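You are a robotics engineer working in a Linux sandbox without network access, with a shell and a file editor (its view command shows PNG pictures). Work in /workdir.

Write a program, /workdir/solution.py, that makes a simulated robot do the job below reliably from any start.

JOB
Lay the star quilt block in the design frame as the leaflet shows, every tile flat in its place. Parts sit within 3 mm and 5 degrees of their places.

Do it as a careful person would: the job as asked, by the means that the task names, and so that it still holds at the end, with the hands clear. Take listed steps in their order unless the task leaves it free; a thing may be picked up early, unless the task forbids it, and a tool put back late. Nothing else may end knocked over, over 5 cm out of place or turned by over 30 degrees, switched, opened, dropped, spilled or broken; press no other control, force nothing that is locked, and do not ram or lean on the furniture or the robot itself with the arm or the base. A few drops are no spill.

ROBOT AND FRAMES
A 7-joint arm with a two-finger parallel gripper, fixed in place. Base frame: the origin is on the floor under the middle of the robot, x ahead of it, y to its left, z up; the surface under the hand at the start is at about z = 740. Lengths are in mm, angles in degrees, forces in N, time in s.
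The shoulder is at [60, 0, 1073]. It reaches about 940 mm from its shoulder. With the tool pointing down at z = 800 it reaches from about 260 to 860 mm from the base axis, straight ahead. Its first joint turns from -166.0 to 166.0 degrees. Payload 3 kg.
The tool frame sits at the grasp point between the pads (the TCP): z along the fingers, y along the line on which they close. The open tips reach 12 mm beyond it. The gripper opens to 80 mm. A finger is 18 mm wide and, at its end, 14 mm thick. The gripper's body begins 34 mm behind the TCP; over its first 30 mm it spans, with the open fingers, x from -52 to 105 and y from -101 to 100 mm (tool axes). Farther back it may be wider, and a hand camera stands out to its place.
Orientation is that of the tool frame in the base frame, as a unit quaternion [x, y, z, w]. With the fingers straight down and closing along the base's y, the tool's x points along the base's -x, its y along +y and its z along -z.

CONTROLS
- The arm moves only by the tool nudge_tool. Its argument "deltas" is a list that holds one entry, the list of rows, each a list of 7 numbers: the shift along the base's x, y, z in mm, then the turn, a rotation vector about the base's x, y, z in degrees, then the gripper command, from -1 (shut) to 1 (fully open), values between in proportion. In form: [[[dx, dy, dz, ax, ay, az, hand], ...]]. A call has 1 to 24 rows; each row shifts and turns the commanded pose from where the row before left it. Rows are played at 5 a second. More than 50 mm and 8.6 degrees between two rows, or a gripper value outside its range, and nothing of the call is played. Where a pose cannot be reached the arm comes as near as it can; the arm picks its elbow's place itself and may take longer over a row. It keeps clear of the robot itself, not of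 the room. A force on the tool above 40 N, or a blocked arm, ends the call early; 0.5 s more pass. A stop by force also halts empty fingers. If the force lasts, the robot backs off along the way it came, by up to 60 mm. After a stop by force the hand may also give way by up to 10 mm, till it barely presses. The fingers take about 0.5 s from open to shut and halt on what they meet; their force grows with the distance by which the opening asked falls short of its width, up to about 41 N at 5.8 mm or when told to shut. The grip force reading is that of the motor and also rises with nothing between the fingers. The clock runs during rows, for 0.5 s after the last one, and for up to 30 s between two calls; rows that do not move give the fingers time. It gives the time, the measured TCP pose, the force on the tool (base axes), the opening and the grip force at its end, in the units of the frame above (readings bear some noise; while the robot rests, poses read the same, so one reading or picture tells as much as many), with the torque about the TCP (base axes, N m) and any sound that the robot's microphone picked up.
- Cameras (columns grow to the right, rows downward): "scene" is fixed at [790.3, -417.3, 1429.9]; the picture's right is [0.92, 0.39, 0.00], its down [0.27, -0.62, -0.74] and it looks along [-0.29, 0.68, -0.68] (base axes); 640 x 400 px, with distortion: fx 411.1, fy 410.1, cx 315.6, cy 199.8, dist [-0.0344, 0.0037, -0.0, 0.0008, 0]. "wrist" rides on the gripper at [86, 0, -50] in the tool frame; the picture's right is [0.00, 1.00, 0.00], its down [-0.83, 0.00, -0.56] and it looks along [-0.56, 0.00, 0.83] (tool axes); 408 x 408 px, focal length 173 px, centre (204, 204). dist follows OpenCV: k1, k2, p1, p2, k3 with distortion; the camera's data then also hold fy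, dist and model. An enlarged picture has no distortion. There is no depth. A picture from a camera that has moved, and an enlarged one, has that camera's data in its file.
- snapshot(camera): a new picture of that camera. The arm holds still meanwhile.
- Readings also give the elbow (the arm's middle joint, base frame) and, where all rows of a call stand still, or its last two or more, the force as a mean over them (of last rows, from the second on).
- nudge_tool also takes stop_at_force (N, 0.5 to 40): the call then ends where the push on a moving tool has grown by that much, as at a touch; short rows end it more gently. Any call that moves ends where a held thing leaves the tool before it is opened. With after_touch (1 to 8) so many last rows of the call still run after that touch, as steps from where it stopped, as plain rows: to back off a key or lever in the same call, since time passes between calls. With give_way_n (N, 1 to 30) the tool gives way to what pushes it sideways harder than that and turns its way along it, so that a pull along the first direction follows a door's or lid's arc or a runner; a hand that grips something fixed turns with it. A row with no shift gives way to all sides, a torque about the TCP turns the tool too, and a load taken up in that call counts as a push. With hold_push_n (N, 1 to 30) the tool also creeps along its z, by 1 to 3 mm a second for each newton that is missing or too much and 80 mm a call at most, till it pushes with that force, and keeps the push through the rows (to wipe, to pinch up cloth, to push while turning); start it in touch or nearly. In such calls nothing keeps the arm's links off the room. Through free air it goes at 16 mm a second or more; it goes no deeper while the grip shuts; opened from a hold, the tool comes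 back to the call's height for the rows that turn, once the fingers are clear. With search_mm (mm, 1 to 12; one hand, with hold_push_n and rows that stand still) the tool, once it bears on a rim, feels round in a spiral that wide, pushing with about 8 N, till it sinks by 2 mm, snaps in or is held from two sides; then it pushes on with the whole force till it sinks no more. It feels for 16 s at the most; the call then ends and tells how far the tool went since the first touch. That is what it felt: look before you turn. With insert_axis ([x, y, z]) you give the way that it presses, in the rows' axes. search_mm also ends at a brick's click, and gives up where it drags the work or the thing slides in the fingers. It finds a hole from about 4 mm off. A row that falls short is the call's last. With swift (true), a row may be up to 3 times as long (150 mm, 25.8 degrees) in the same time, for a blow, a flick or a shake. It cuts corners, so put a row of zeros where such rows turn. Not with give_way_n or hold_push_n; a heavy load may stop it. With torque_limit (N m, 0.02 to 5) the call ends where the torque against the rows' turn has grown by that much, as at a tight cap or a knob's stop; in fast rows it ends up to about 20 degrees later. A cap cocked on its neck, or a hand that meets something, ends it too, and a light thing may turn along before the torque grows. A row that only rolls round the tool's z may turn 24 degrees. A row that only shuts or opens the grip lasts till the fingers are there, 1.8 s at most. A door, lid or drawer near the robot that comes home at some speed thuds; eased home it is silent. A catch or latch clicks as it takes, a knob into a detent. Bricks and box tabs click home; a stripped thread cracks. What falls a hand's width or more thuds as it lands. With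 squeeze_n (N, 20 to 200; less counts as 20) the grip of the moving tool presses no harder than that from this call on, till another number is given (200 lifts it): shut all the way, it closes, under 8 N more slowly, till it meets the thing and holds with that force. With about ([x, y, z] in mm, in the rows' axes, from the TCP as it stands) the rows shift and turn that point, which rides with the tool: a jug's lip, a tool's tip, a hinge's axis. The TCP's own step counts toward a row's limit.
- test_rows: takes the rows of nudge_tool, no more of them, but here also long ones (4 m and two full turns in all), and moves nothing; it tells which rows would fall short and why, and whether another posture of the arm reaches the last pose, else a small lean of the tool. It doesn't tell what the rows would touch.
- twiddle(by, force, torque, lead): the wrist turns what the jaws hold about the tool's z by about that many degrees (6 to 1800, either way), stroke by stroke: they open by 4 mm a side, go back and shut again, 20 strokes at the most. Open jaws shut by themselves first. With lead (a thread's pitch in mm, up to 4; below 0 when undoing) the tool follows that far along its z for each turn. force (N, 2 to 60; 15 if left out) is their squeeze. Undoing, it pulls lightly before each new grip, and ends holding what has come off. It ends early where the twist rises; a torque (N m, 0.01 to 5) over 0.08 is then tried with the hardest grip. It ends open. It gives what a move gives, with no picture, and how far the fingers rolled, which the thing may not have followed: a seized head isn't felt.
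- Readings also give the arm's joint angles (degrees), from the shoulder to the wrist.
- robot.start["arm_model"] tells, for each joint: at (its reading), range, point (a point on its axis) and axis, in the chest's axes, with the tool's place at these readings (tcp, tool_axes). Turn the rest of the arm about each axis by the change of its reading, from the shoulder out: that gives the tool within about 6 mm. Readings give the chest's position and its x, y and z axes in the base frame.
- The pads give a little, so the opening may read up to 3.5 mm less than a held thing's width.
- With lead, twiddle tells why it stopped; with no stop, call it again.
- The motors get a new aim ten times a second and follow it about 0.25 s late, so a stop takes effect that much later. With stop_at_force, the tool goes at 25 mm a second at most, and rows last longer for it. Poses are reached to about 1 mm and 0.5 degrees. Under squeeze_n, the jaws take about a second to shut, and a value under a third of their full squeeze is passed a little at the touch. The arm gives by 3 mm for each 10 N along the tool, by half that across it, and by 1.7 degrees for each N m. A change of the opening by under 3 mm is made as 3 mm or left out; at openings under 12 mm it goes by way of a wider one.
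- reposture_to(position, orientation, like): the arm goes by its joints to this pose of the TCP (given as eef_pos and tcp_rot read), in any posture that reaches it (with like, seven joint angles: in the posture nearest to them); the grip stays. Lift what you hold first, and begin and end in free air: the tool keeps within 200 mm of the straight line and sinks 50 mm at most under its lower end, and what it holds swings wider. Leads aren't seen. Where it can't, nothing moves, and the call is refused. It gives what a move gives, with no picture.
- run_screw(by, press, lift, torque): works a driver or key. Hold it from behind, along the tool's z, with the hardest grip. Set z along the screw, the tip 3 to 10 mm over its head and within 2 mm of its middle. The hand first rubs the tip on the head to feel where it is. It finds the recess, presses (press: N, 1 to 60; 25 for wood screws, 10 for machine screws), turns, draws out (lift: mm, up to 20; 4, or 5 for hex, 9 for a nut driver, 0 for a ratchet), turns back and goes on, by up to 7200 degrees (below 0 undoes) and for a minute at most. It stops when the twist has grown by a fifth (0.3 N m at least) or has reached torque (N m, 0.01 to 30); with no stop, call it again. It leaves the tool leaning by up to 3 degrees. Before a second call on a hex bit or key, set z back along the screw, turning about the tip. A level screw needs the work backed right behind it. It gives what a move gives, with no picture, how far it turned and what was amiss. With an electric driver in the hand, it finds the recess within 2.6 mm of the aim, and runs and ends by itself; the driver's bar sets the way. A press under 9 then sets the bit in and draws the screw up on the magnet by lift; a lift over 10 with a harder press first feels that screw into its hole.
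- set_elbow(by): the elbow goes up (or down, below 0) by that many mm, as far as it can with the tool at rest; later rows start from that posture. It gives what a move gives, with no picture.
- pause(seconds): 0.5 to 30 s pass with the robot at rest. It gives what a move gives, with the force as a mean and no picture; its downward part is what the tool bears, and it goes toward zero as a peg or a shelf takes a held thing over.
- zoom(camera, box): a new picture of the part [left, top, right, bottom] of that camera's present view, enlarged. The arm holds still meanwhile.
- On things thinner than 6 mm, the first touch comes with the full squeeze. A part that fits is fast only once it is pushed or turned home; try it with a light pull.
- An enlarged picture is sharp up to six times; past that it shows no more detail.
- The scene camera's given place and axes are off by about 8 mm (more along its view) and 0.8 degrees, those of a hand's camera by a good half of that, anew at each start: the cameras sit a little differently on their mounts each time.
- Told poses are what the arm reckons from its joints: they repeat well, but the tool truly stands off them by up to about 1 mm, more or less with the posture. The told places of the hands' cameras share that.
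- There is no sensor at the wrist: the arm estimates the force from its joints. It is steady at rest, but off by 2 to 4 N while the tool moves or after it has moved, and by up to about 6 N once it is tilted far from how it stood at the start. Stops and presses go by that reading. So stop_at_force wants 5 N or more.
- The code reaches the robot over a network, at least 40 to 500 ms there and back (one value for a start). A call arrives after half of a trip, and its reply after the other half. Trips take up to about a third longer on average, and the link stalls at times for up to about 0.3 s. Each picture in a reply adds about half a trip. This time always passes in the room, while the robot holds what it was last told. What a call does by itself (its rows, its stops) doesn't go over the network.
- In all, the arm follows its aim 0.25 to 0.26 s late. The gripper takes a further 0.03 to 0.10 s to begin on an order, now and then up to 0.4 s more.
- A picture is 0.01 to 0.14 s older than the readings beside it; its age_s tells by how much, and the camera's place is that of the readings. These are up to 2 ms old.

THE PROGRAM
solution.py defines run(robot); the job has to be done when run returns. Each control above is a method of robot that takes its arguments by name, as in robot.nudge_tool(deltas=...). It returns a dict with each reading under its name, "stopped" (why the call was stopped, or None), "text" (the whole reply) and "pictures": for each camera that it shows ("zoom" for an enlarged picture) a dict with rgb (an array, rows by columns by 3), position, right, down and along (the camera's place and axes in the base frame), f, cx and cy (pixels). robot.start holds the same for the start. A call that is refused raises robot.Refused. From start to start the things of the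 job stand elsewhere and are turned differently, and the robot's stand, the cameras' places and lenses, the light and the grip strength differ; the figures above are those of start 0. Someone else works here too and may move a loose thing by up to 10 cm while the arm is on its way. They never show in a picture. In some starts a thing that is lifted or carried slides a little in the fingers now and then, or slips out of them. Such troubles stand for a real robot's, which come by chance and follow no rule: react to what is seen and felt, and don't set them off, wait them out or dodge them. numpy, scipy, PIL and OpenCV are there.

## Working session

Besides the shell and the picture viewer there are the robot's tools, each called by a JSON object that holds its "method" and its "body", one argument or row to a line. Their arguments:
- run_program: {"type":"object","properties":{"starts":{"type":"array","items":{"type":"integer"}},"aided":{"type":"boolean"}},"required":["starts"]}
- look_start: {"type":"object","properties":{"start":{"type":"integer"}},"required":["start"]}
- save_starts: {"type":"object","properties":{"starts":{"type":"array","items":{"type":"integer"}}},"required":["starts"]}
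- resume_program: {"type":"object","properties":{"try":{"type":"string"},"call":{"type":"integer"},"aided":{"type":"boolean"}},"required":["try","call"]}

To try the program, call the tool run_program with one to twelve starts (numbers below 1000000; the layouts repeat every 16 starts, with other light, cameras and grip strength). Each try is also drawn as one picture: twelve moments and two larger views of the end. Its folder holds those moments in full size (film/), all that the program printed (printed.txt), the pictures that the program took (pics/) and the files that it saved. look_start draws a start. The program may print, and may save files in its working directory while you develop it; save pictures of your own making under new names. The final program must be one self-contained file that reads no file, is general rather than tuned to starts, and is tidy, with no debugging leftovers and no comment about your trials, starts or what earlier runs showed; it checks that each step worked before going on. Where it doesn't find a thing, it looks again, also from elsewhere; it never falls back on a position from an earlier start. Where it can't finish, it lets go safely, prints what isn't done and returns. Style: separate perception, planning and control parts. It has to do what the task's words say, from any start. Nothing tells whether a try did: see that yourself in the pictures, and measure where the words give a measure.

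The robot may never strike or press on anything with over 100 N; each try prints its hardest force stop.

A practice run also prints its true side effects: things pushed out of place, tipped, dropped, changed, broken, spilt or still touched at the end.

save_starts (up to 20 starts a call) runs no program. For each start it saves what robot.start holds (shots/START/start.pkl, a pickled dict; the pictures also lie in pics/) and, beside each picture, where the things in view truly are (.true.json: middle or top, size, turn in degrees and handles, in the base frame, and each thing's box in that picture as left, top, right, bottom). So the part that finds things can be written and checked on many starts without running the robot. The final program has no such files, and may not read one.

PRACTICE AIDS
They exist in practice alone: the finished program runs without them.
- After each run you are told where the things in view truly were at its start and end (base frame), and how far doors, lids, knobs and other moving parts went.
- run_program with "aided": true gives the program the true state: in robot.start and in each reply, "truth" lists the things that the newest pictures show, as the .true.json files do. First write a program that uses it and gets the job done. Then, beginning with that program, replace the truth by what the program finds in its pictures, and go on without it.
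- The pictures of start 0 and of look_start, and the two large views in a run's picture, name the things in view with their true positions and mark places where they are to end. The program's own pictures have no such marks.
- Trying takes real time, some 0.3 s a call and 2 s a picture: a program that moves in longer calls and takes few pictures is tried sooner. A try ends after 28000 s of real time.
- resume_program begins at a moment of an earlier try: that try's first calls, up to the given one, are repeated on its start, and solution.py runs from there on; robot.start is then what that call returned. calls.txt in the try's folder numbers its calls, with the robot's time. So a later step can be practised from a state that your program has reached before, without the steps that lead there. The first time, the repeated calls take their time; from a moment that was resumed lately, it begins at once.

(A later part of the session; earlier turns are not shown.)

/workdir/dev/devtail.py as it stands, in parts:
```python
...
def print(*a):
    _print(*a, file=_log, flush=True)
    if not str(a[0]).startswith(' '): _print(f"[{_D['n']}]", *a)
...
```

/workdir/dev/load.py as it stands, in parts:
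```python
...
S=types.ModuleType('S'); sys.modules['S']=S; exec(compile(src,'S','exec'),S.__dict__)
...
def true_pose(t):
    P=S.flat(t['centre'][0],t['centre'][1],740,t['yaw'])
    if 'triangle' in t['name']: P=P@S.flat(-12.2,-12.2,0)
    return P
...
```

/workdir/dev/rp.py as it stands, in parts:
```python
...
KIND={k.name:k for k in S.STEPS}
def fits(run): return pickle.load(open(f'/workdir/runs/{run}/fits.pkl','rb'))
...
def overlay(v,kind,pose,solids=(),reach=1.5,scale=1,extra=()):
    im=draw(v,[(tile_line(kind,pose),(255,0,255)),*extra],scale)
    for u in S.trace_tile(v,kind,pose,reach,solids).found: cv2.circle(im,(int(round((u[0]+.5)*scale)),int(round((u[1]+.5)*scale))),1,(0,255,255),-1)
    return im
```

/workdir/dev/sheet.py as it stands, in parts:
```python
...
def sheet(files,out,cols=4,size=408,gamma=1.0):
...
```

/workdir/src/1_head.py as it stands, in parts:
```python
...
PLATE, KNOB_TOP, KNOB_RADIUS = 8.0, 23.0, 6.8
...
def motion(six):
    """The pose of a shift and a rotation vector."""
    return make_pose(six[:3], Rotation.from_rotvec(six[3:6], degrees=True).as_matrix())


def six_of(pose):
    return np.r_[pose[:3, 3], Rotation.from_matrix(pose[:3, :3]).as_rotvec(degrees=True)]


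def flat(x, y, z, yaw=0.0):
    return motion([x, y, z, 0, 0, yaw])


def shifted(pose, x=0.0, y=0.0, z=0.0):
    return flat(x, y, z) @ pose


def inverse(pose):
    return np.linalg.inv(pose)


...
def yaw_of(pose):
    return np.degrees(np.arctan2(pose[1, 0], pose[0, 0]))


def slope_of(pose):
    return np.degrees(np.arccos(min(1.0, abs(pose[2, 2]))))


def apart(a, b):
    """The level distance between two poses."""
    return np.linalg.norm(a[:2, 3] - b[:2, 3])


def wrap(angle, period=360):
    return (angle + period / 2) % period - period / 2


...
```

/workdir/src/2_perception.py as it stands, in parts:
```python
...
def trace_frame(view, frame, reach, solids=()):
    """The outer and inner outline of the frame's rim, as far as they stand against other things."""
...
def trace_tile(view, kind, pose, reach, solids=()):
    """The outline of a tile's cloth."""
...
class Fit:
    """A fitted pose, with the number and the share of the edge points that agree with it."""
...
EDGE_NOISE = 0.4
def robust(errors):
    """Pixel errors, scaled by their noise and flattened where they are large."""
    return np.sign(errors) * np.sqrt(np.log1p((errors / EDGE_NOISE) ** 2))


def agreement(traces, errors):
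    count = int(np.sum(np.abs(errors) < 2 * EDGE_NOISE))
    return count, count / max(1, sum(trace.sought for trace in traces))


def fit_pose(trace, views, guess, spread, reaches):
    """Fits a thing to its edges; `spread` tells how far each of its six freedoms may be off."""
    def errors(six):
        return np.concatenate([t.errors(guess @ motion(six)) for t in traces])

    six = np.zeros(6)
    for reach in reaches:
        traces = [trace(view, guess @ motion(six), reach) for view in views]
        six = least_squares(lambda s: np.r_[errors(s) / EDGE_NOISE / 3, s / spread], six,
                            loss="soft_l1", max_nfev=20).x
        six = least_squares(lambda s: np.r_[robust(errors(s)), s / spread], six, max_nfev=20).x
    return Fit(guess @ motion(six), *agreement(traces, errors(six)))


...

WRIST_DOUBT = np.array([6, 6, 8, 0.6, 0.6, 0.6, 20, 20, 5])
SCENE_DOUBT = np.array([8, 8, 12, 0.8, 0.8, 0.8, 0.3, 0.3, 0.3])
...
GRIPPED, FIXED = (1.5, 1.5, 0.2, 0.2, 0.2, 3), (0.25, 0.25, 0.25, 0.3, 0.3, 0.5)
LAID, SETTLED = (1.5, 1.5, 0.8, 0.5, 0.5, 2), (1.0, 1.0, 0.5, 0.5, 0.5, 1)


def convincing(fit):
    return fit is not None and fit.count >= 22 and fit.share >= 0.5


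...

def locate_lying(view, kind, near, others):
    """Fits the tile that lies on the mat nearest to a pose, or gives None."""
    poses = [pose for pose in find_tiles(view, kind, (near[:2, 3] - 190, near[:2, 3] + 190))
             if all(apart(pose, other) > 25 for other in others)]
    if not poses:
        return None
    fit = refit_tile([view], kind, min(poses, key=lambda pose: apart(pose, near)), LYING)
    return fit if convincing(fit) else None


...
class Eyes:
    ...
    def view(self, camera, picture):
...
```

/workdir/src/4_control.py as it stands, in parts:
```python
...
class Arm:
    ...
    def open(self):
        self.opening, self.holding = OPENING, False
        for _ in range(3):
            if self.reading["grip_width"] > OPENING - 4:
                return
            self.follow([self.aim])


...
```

```bash
cd /workdir; python3 - <<'EOF'
p='src/2_perception.py'; s=open(p).read()
old=s[s.index('def fit_pose('):s.index('WRIST_DOUBT =')]
new='''def fit_pose(trace, views, guess, spread, reaches, pivot=np.eye(4)):
    """Fits a thing to its edges; `spread` tells how far it may be off along and about the pivot."""
    def moved(six):
        return guess @ pivot @ motion(six) @ inverse(pivot)

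    def errors(six):
        pose = moved(six)
        return np.concatenate([t.errors(pose) for t in traces])

    six = np.zeros(6)
    for reach in reaches:
        traces = [trace(view, moved(six), reach) for view in views]
        six = least_squares(lambda s: np.r_[errors(s) / EDGE_NOISE / 3, s / spread], six,
                            loss="soft_l1", max_nfev=20).x
        six = least_squares(lambda s: np.r_[robust(errors(s)), s / spread], six, max_nfev=20).x
    return Fit(moved(six), *agreement(traces, errors(six)))


def fit_frame(views, guess, spread, reaches, solids=()):
    return fit_pose(lambda view, pose, reach: trace_frame(view, pose, reach, solids),
                    views, guess, np.array(spread), reaches)


def fit_tile(views, kind, guess, spread, reaches, solids=(), pivot=np.eye(4)):
    return fit_pose(lambda view, pose, reach: trace_tile(view, kind, pose, reach, solids),
                    views, guess, np.array(spread), reaches, pivot)


'''
s=s.replace(old,new)
s=s.replace('''LAID, SETTLED = (1.5, 1.5, 0.8, 0.5, 0.5, 2), (1.0, 1.0, 0.5, 0.5, 0.5, 1)
''','''LAID, SETTLED = (1.5, 1.5, 0.8, 0.5, 0.5, 2), (1.0, 1.0, 0.5, 0.5, 0.5, 1)
SLIDING = (2.0, 0.3, 3.0, 0.4, 3.0, 5.0)
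SLIDES = ((0, 0), (3, 0), (6, 0), (9, 0), (12, 0), (10, -14), (10, 14))
''')
s=s.replace('''def locate_lying(''','''def slid_poses(tool, held):
    """Where a tile may hang after sliding and swinging between the pads, and its pivot there."""
    pivot = flat(0, 0, KNOB_TOP - 4, yaw_of(inverse(held) @ tool @ flat(0, 0, 0, 90)) - 90)
    return [shifted(held @ pivot @ motion([0, 0, 0, 0, swing, 0]) @ inverse(pivot), z=-drop)
            for drop, swing in SLIDES], pivot


def refit_held(view, kind, held):
    """Fits the tile in the fingers where it was, or elsewhere if that is clearly the better fit."""
    kept = fit_tile([view], kind, held, FIXED, (5, 2, 1))
    guesses, pivot = slid_poses(view.tool, held)
    slid = max((fit_tile([view], kind, guess, SLIDING, (4, 2, 1), pivot=pivot)
                for guess in guesses[:1 if kept.share > 0.9 else None]), key=lambda fit: fit.count)
    return slid if slid.count > 1.08 * kept.count + 2 else kept


def locate_lying(''')
open(p,'w').write(s)
EOF
cd dev; cat > an13.py <<'EOF'
from rp import *
from multiprocessing import Pool
cv2.setNumThreads(1)
def one(run):
    out=[];prev=None
    for e in fits(run):
        if e['what']=='tile' and e['spread']==S.GRIPPED: hold=S.inverse(e['view']['tool'])@e['pose']; h0=hold
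        if e['what']=='tile' and e['spread']==S.FIXED:
            v=view(run,e['view']); k=KIND[e['kind']]
            f=S.refit_held(v,k,v.tool@hold)
            d=S.six_of(S.inverse(v.tool@hold)@f.pose)
            t=min((t for t in e['truth'] if t['name'].startswith(e['kind'])),key=lambda t:S.apart(true_pose(t),e['pose']))
            P=true_pose(t)
            out.append((run,e['view']['n'],e['kind'],f.count,f.share,e['count'],e['share'],d,f.pose[:3,3]-np.r_[P[:2,3],t['foot_top_z'][0]],S.wrap(S.yaw_of(f.pose)-t['yaw'],k.period),S.slope_of(f.pose),t['tilt']))
            if S.convincing(f): hold=S.inverse(v.tool)@f.pose
    return out
if __name__=='__main__':
    runs=sorted(os.path.basename(x) for x in glob.glob('/workdir/runs/010*'))
    with Pool(2) as p: R=sum(p.map(one,runs),[])
    print(len(R),np.percentile([r[4] for r in R],[0,1,5,50]),np.percentile([r[3] for r in R],[0,1,5,50]))
    for r in R:
        if r[4]<.85 or np.abs(r[7]).max()>.8: print(r[0][4:],r[1],r[2],r[3],f'{r[4]:.2f} old {r[5]} {r[6]:.2f} d',r[7].round(1),'err',r[8].round(1),f'{r[9]:.1f} sl {r[10]:.1f} tilt {r[11]}')
EOF
time python3 an13.py
```

```text
314 [0.57 0.62 0.74 0.92] [29.   35.39 44.   66.  ]
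start17 46 red 35 0.78 old 35 0.78 d [-0.1 -0.2  0.  -0.1 -0.  -0. ] err [-2.1  1.6  1. ] 0.5 sl 0.2 tilt 0
start17 49 red 39 0.81 old 34 0.76 d [ 1.1 -1.  -4.5 -0.9 -0.7 -0.1] err [-3.2  1.9 -3.9] 0.5 sl 1.3 tilt 0
start17 66 red 46 0.78 old 46 0.78 d [ 0.1  0.   0.1  0.1 -0.2 -0.1] err [-0.1  2.9 -0. ] 1.1 sl 0.5 tilt 0
start17 69 red 47 0.78 old 47 0.78 d [-0.   0.1 -0.1  0.1  0.1  0. ] err [-1.1  2.7 -0.4] 0.6 sl 0.6 tilt 0
start17 86 red 44 0.62 old 44 0.62 d [-0.1 -0.   0.1 -0.1  0.1  0. ] err [ 0.6  0.8 -0.7] 0.4 sl 0.3 tilt 0
start17 89 red 44 0.62 old 44 0.62 d [-0.  -0.  -0.  -0.   0.1 -0. ] err [ 1.2  0.1 -0.8] 0.5 sl 0.3 tilt 0
start17 106 red 34 0.60 old 34 0.60 d [ 0.1  0.1  0.  -0.1 -0.  -0. ] err [-0.2  0.8 -0.8] 0.5 sl 0.3 tilt 1
start17 109 red 34 0.60 old 34 0.60 d [-0.   0.4  0.1 -0.1 -0.  -0.1] err [0.5 0.2 0.3] -0.1 sl 0.2 tilt 1
start18 24 yellow 92 0.84 old 92 0.84 d [ 0.6 -0.1  0.  -0.  -1.  -0. ] err [0.8 0.3 0.2] 0.4 sl 1.2 tilt 1
start18 44 red 50 0.77 old 50 0.77 d [-0.1 -0.   0.1 -0.  -0.   0. ] err [-0.   1.3 -0.1] 0.4 sl 0.2 tilt 0
start18 47 red 49 0.74 old 49 0.74 d [-0.1 -0.   0.1  0.1  0.   0. ] err [-0.6  1.4  0.1] 0.4 sl 0.2 tilt 0
start18 64 red 60 0.83 old 60 0.83 d [ 0.1  0.1  0.1 -0.   0.1 -0.1] err [-0.1  0.8 -0. ] 0.4 sl 0.1 tilt 0
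start18 67 red 60 0.83 old 60 0.83 d [-0.  -0.1 -0.  -0.1 -0.   0.1] err [0.2 1.3 0.4] 0.4 sl 0.4 tilt 1
start18 84 red 45 0.75 old 45 0.75 d [-0.  -0.  -0.   0.1 -0.2  0.1] err [-2.4  0.5  0.2] 0.6 sl 0.5 tilt 0
start18 87 red 45 0.75 old 45 0.75 d [ 0.   0.1 -0.1 -0.1  0.   0. ] err [-2.1  1.   0.1] 0.4 sl 0.4 tilt 0
start18 121 red 56 0.81 old 56 0.81 d [-0.2  0.  -0.1  0.1  0.2 -3.8] err [ 0.9 -0.5 -0.3] 0.7 sl 0.2 tilt 0
start18 124 red 56 0.80 old 56 0.80 d [ 0.   0.   0.  -0.1 -0.1 -0.1] err [ 1.1 -0.2 -0.2] 1.0 sl 0.1 tilt 0
start18 153 cream 63 1.00 old 55 0.87 d [ 0.3  0.6 -2.4 -0.1  0.2 -0.9] err [-1.5  0.2  0.2] 0.5 sl 0.3 tilt 0
start19 44 red 58 0.81 old 58 0.81 d [-0.1  0.2  0.1 -0.1  0.1 -0.1] err [-0.7  1.3 -0.4] -0.3 sl 0.0 tilt 0
start19 47 red 58 0.81 old 58 0.81 d [-0.  -0.1 -0.1  0.  -0.1  0. ] err [ 0.3  1.  -0.9] -0.7 sl 0.1 tilt 0
start19 64 red 57 0.79 old 57 0.79 d [ 0.1  0.2  0.1 -0.2  0.1  0. ] err [ 1.4  0.1 -0.2] -0.6 sl 0.4 tilt 0
start19 67 red 46 0.64 old 46 0.64 d [-0.1 -0.  -0.   0.  -0.  -0. ] err [1.3 0.3 0.1] -0.1 sl 0.3 tilt 0
start19 84 red 58 0.81 old 58 0.81 d [-0.   0.1  0.1 -0.1  0.1 -0. ] err [-1.1 -0.7 -0.7] -1.0 sl 0.1 tilt 0
start19 87 red 57 0.79 old 57 0.79 d [-0.  -0.1 -0.1  0.  -0.   0. ] err [-1.1 -0.1 -0.2] 0.1 sl 0.1 tilt 0
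start19 104 red 53 0.78 old 53 0.78 d [ 0.1  0.1 -0.1  0.1 -0.1 -0. ] err [-0.1  1.  -0.8] 0.0 sl 0.2 tilt 0
start19 107 red 55 0.81 old 55 0.81 d [ 0.   0.1 -0.1 -0.  -0.1 -0. ] err [-0.3  1.7 -0.5] 0.0 sl 0.2 tilt 0
start20 44 red 48 0.74 old 48 0.74 d [ 0.  -0.  -0.2  0.1  0.1 -0. ] err [-1.5  0.2  0.1] 0.4 sl 0.2 tilt 0
start20 47 red 52 0.79 old 52 0.79 d [-0.   0.1 -0.1 -0.   0.  -0. ] err [-0.7  0.5 -0.3] 0.4 sl 0.2 tilt 0
start20 64 red 52 0.79 old 52 0.79 d [ 0.2  0.   0.  -0.  -0.3 -0. ] err [-0.   2.8 -0.8] 0.6 sl 0.4 tilt 0
start20 67 red 52 0.79 old 52 0.79 d [-0.   0.1 -0.   0.1  0.1  0. ] err [-0.4  3.7 -0.1] 0.6 sl 0.2 tilt 0
start20 84 red 56 0.78 old 56 0.78 d [-0.2  0.  -0.2 -0.   0.  -0. ] err [0.3 3.8 0. ] 0.7 sl 0.0 tilt 0
start20 87 red 56 0.78 old 56 0.78 d [-0.1 -0.  -0.1  0.1 -0.1  0. ] err [ 0.1  3.4 -0.6] 0.7 sl 0.1 tilt 0
start20 104 red 57 0.79 old 57 0.79 d [-0.1  0.2  0.3 -0.2  0.3 -0.1] err [1.9 0.2 0.1] 0.8 sl 0.6 tilt 1
start20 107 red 57 0.79 old 57 0.79 d [-0.2 -0.1 -0.2  0.  -0.1  0. ] err [ 1.7  0.6 -0.8] 0.4 sl 0.1 tilt 0
start21 46 red 50 0.81 old 50 0.81 d [ 0.   0.   0.1  0.1 -0.1  0. ] err [-2.1  0.3 -0.3] -0.9 sl 0.2 tilt 0
start21 49 red 50 0.81 old 50 0.81 d [ 0.1  0.1 -0.2  0.1  0.1  0. ] err [-2.9  0.5 -0.9] 0.1 sl 0.1 tilt 0
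start21 66 red 55 0.81 old 55 0.81 d [ 0.1 -0.  -0.1 -0.1 -0.2 -0.1] err [-0.8  2.4  0.1] -0.8 sl 0.2 tilt 0
start21 69 red 54 0.79 old 54 0.79 d [ 0.   0.1 -0.   0.1  0.1  0. ] err [-0.4  3.3 -0.7] -0.6 sl 0.1 tilt 0
start21 86 red 57 0.78 old 57 0.78 d [-0.1 -0.  -0.2  0.   0.  -0. ] err [-0.9  2.6 -0.8] -0.0 sl 0.2 tilt 0
start21 89 red 57 0.78 old 57 0.78 d [-0. -0. -0.  0. -0.  0.] err [-0.9  2.3 -0.8] 0.0 sl 0.2 tilt 0
start21 109 red 50 0.89 old 41 0.87 d [-1.1  0.2 -2.6  2.2  7.2 -0.3] err [-1.8 -0.  -2.9] -0.4 sl 7.6 tilt 0
start21 126 red 52 0.80 old 52 0.80 d [ 0.1  0.1 -0.1 -0.  -0.2 -0.1] err [ 1.2  0.6 -0.5] -0.4 sl 0.3 tilt 0
start21 129 red 52 0.81 old 52 0.81 d [-0.  -0.   0.1  0.1 -0.  -0. ] err [1.2 1.1 0.2] 0.0 sl 0.2 tilt 0
start23 44 red 55 0.77 old 55 0.77 d [ 0.1  0.1 -0.2  0.  -0.1 -0. ] err [ 0.5 -0.4 -0.6] -0.4 sl 0.4 tilt 1
start23 47 red 56 0.78 old 56 0.78 d [ 0.   0.  -0.   0.  -0.1 -0. ] err [ 0.6 -0.2 -0.1] -0.4 sl 0.3 tilt 1
start23 64 red 53 0.75 old 53 0.75 d [ 0.1 -0.  -0.  -0.1 -0.3 -0.1] err [-0.   1.2 -0.3] -0.5 sl 0.6 tilt 0
start23 67 red 52 0.73 old 52 0.73 d [ 0.   0.1 -0.1  0.1  0.1  0. ] err [-0.1  1.4 -0.4] -1.0 sl 0.2 tilt 0
start23 88 red 55 0.75 old 55 0.75 d [-0.   0.   0.   0.1 -0.2 -0. ] err [-2.   0.7 -0.1] -1.2 sl 0.3 tilt 0
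start23 91 red 55 0.75 old 55 0.75 d [ 0.   0.2 -0.1  0.3  0.2  0.1] err [-2.8  1.  -0.4] -1.0 sl 0.5 tilt 0
start23 112 red 45 0.78 old 45 0.78 d [-0.1 -0.  -0.2  0.   0.  -0. ] err [-1.5  0.1  0.3] -1.1 sl 0.0 tilt 0
start23 115 red 39 0.67 old 39 0.67 d [-0.  -0.  -0.  -0.1  0.1 -0.1] err [-2.  0.  0.] -1.1 sl 0.1 tilt 0
start23 194 cream 58 0.81 old 58 0.81 d [-0.   0.1  0.  -0.1  0.  -0. ] err [-1.2  0.1  1.2] -0.3 sl 0.3 tilt 0
start24 64 red 58 0.82 old 58 0.82 d [-0.1  0.1  0.  -0.1  0.  -0. ] err [ 0.4  1.1 -0.3] -0.2 sl 0.1 tilt 0
start24 67 red 58 0.82 old 58 0.82 d [-0.1 -0.  -0.1 -0.  -0.   0. ] err [ 0.1  1.4 -1.1] -0.2 sl 0.2 tilt 0
start24 84 red 52 0.80 old 52 0.80 d [ 0.2  0.  -0.2 -0.1 -0.3 -0.1] err [0.3 0.6 0. ] -0.5 sl 0.5 tilt 0
start24 87 red 51 0.81 old 51 0.81 d [ 0.   0.1 -0.1  0.2  0.   0. ] err [ 0.7  1.1 -0.9] -0.5 sl 0.1 tilt 0
start24 106 red 58 0.81 old 58 0.81 d [-0.  -0.   0.1 -0.2  0.2  0. ] err [ 2.1  0.3 -0.7] -0.5 sl 0.2 tilt 0
start24 109 red 57 0.79 old 57 0.79 d [-0.1 -0.1 -0.1 -0.   0.  -0. ] err [ 2.4  0.3 -0.9] -0.4 sl 0.2 tilt 0
start25 44 red 58 0.81 old 58 0.81 d [-0.1 -0.1 -0.2 -0.   0.1 -0.1] err [-0.2  1.7 -1.1] -0.9 sl 0.3 tilt 0
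start25 47 red 57 0.79 old 57 0.79 d [-0.1 -0.1 -0.1 -0.   0.  -0. ] err [-0.3  1.9 -0.3] -1.4 sl 0.3 tilt 0
start25 64 red 46 0.73 old 46 0.73 d [ 0.1 -0.1  0.   0.1 -0.2  0. ] err [-1.1  0.5 -0.4] -1.4 sl 0.3 tilt 0
start25 67 red 49 0.78 old 49 0.78 d [ 0.2  0.2 -0.2  0.1  0.1  0.1] err [-1.8  0.8 -0.4] -0.9 sl 0.3 tilt 0
start25 84 red 46 0.77 old 46 0.77 d [ 0.1  0.1 -0.1  0.  -0.   0. ] err [ 0.5  2.3 -0.1] -1.1 sl 0.2 tilt 0
start25 87 red 44 0.72 old 44 0.72 d [-0.   0.   0.   0.   0.1  0. ] err [ 0.7  1.8 -0.6] -1.6 sl 0.3 tilt 0
start25 104 red 57 0.79 old 57 0.79 d [-0.1 -0.  -0.1 -0.   0.1 -0.1] err [-0.7 -0.1 -1. ] -1.9 sl 0.3 tilt 0
start25 107 red 56 0.78 old 56 0.78 d [-0.1 -0.1 -0.1  0.   0.  -0. ] err [-0.7  0.  -0.4] -1.5 sl 0.3 tilt 0
start25 126 cream 61 0.86 old 61 0.86 d [-0.4 -0.6 -1.2 -1.   0.4  3.3] err [0.5 0.5 1.9] -1.9 sl 1.4 tilt 1
start25 146 cream 59 0.82 old 59 0.82 d [ 0.1 -0.1 -0.   0.1  0.1  0.1] err [0.5 1.1 0.7] -1.2 sl 0.1 tilt 0
start25 186 cream 74 0.81 old 37 0.59 d [ -0.9  -0.7 -11.   -5.8   5.8   3. ] err [-0.5  1.   9.1] -1.9 sl 8.1 tilt 9
start25 189 cream 73 0.81 old 28 0.44 d [ 0.1 -0.1  0.1 -0.1  0.4  0.3] err [-1.5 -0.1 17.5] -1.7 sl 18.3 tilt 18
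start25 193 cream 78 0.87 old 26 0.41 d [ 2.2  2.4 -1.   4.6 -4.4 -1.6] err [ 0.6 -1.   9.8] -3.1 sl 12.3 tilt 11
start25 199 cream 80 0.94 old 43 0.73 d [ 3.2  3.8 -1.1  8.6 -7.9 -2.5] err [ 3.8 -0.6 -4.5] -2.9 sl 5.5 tilt 1
start26 24 yellow 97 0.85 old 97 0.85 d [-0.1  0.2 -1.  -0.3  0.  -1.6] err [1.4 0.1 0.4] 0.8 sl 0.2 tilt 0
start26 27 yellow 98 0.84 old 98 0.84 d [ 0.   0.  -0.2  0.1  0.1 -0. ] err [ 1.  -0.4  0.4] 0.3 sl 0.2 tilt 1
start26 44 red 51 0.78 old 51 0.78 d [ 0.1 -0.1 -0.2 -0.2 -0.4 -0.2] err [ 1.4  1.  -0.1] 0.5 sl 0.2 tilt 0
start26 47 red 50 0.77 old 50 0.77 d [ 0.   0.1 -0.1  0.1  0.1  0. ] err [ 1.9  0.5 -0.2] 0.5 sl 0.1 tilt 0
start26 64 red 60 0.83 old 60 0.83 d [-0.1  0.3  0.1  0.1  0.  -0.1] err [ 2.1  0.1 -0. ] 0.9 sl 0.2 tilt 0
start26 67 red 58 0.82 old 58 0.82 d [-0.1 -0.1 -0.2 -0.  -0.1  0.1] err [ 1.7  1.  -0.2] 0.5 sl 0.1 tilt 0
start26 84 red 58 0.81 old 58 0.81 d [-0.1  0.1 -0.2  0.1 -0.  -0. ] err [ 1.6 -1.4 -0. ] 0.5 sl 0.2 tilt 0
start26 87 red 58 0.81 old 58 0.81 d [-0.1 -0.  -0.   0.  -0.  -0. ] err [ 1.9 -1.1 -0.8] 0.6 sl 0.3 tilt 0
start26 104 red 57 0.83 old 57 0.83 d [ 0.2  0.1 -0.1  0.  -0.1  0. ] err [ 2.8 -0.4 -0.3] 0.3 sl 0.5 tilt 0
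start26 107 red 56 0.81 old 56 0.81 d [-0.   0.   0.1  0.1 -0.1 -0. ] err [ 2.1 -0.6 -0.2] 0.3 sl 0.1 tilt 0
start26 187 cream 52 0.74 old 44 0.71 d [-0.5  3.9 -1.5  0.3  0.3 -0.1] err [-1.8 -2.5 -0.9] 0.3 sl 0.4 tilt 0
start26 190 cream 57 0.93 old 62 1.00 d [ 0.7 -2.6  2.1  1.1 -0.8 -0.5] err [ 0.5 -0.3  0.9] -0.3 sl 1.6 tilt 0
start27 24 yellow 101 0.94 old 101 0.94 d [ 0.   0.1 -0.4  0.  -0.2 -4.4] err [-1.3  1.1  0.6] -1.4 sl 0.4 tilt 0
start27 47 red 52 0.78 old 52 0.78 d [ 0.1  0.1  0.   0.1 -0.  -0. ] err [-2.2  1.7 -0.2] -1.2 sl 0.3 tilt 0
start27 50 red 52 0.78 old 52 0.78 d [-0.   0.  -0.1  0.1  0.   0. ] err [-2.2  1.7 -0.1] -1.2 sl 0.3 tilt 0
start27 67 red 42 0.70 old 42 0.70 d [-0.1  0.1  0.   0.  -0.1 -0. ] err [-4.4 -0.4 -0.2] -1.4 sl 0.3 tilt 0
start27 70 red 43 0.72 old 43 0.72 d [ 0.  0. -0.  0. -0.  0.] err [-3.5  0.1 -0.2] -0.9 sl 0.4 tilt 0
start27 87 red 52 0.79 old 52 0.79 d [ 0.   0.  -0.1  0.1 -0.1  0. ] err [ 0.9  0.9 -0.5] -0.5 sl 0.1 tilt 0
start27 90 red 51 0.78 old 51 0.78 d [-0.  -0.   0.1  0.1 -0.   0. ] err [ 0.9  0.2 -1. ] -1.0 sl 0.0 tilt 0
start27 108 red 59 0.82 old 59 0.82 d [-0.6 -0.5 -5.5 -1.1  1.2 -2.8] err [-2.1  2.7  0.7] -1.0 sl 1.5 tilt 2
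start27 111 red 59 0.82 old 57 0.79 d [ 0.   0.1  0.  -0.  -0.  -0. ] err [-1.2  2.2 -0.2] -0.6 sl 1.1 tilt 1
start27 114 red 59 0.82 old 55 0.76 d [-0.1 -0.  -0.1 -0.1 -0.   0.1] err [-1.4  2.7  0.3] -0.5 sl 1.0 tilt 1
start27 131 cream 29 0.57 old 29 0.57 d [ 0.1 -0.2 -0.1  0.1 -0.1  0.2] err [-0.4 -0.9  0.3] -0.8 sl 0.3 tilt 0
start27 134 cream 38 0.66 old 33 0.65 d [-0.7 -2.2 -3.7 -0.8  0.1  0.1] err [-1.4  1.2 -3. ] -1.1 sl 1.0 tilt 0
start27 178 cream 57 0.79 old 57 0.79 d [-0.2 -0.1 -0.2  0.1 -0.2 -0. ] err [-2.8 -0.2  0.6] -1.3 sl 0.2 tilt 0
start29 44 red 53 0.82 old 53 0.82 d [ 0.3  0.1 -0.2 -0.1 -0.3 -0.1] err [ 1.2  2.1 -0.5] 0.3 sl 0.6 tilt 0
start29 47 red 48 0.75 old 48 0.75 d [ 0.   0.2 -0.2  0.2  0.2  0.1] err [ 1.   2.1 -0.9] -0.1 sl 0.2 tilt 0
start29 64 red 46 0.81 old 46 0.81 d [-0.  -0.   0.1  0.1 -0.1 -0. ] err [ 2.9 -0.1 -0.4] -0.2 sl 0.1 tilt 0
start29 67 red 46 0.81 old 46 0.81 d [ 0.  0. -0. -0. -0. -0.] err [ 2.4 -0.  -0.7] -0.2 sl 0.2 tilt 0
start29 84 red 57 0.79 old 57 0.79 d [-0.1  0.2  0.2 -0.1  0.2 -0. ] err [ 2.3 -1.4  0.4] -0.1 sl 0.6 tilt 1
start29 87 red 57 0.79 old 57 0.79 d [-0.1 -0.1 -0.1  0.  -0.1  0. ] err [ 2.3 -1.  -0.9] -0.0 sl 0.3 tilt 0
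start29 106 red 58 0.81 old 58 0.81 d [-0.2  0.3  0.  -0.1  0.1 -0.1] err [1.5 2.2 0.2] 0.2 sl 0.2 tilt 0
start29 109 red 59 0.82 old 59 0.82 d [-0.1 -0.2 -0.2 -0.  -0.1  0.1] err [ 1.1  2.1 -0.6] 0.4 sl 0.1 tilt 0
start29 195 cream 55 0.77 old 55 0.77 d [ 0.1 -0.2  0.   0.1 -0.1  0. ] err [ 0.8 -0.9  0.8] -0.0 sl 0.3 tilt 1
start31 44 red 51 0.78 old 51 0.78 d [-0.   0.   0.1 -0.  -0.2 -0.1] err [-0.9  1.8 -0.6] 1.3 sl 0.4 tilt 0
start31 47 red 49 0.77 old 49 0.77 d [ 0.1  0.1 -0.1  0.1  0.1  0.1] err [-0.9  2.7 -0.3] 1.3 sl 0.3 tilt 0
start31 64 red 58 0.81 old 58 0.81 d [ 0.   0.   0.  -0.1  0.1 -0. ] err [-1.5  2.3  0.4] 0.8 sl 0.3 tilt 0
start31 67 red 58 0.81 old 58 0.81 d [-0.  -0.   0.   0.  -0.1  0. ] err [-1.4  2.2 -0.3] 0.8 sl 0.2 tilt 0
start31 84 red 52 0.81 old 52 0.81 d [-0.   0.   0.   0.1 -0.2 -0.1] err [0.  1.4 0.2] 1.5 sl 0.0 tilt 0
start31 87 red 50 0.78 old 50 0.78 d [ 0.  0.  0. -0. -0.  0.] err [ 0.2  1.3 -0.2] 1.6 sl 0.0 tilt 0
start31 114 red 42 0.72 old 42 0.72 d [-0.3 -0.1 -0.2  0.1 -0.2  0.1] err [-2.1  1.4 -0.1] 0.9 sl 0.5 tilt 0
start31 117 red 42 0.72 old 42 0.72 d [ 0.1  0.   0.   0.  -0.   0. ] err [-1.5  1.9  0.2] 1.0 sl 0.5 tilt 0
start31 136 cream 40 0.82 old 40 0.82 d [-0.   0.   0.   0.1  0.1 -0. ] err [-1.4  1.3  1. ] 1.0 sl 0.4 tilt 0
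start31 198 cream 59 0.82 old 59 0.82 d [ 0.1  0.1  0.1 -0.1 -0.   0.1] err [-1.5  1.   1.2] 1.2 sl 0.4 tilt 1
start31 201 cream 60 0.83 old 60 0.83 d [ 0.2  0.1  0.2 -0.1  0.   0.2] err [-1.9  0.2  0.3] 0.9 sl 0.2 tilt 0
real	0m38.463s
user	1m14.330s
sys	0m0.497s
```

```bash
cd /workdir/dev; cat > an14.py <<'EOF'
from rp import *
ims=[]
for run,n in (('010_start17',49),('010_start21',109),('010_start26',187),('010_start27',134)):
  for e in fits(run):
    if e['what']=='tile' and e['spread']==S.GRIPPED: hold=S.inverse(e['view']['tool'])@e['pose']; e0=e
    if e['what']=='tile' and e['view']['n']==n:
        v=view(run,e['view']); k=KIND[e['kind']]; f=S.refit_held(v,k,v.tool@hold)
        ims+=[overlay(view(run,e0['view']),k,e0['pose'],scale=2),overlay(v,k,e['pose'],scale=2),overlay(v,k,f.pose,scale=2)]
sheet(ims,'/tmp/a.png',3,400)
EOF
python3 an14.py
```

```text
(no output)
```

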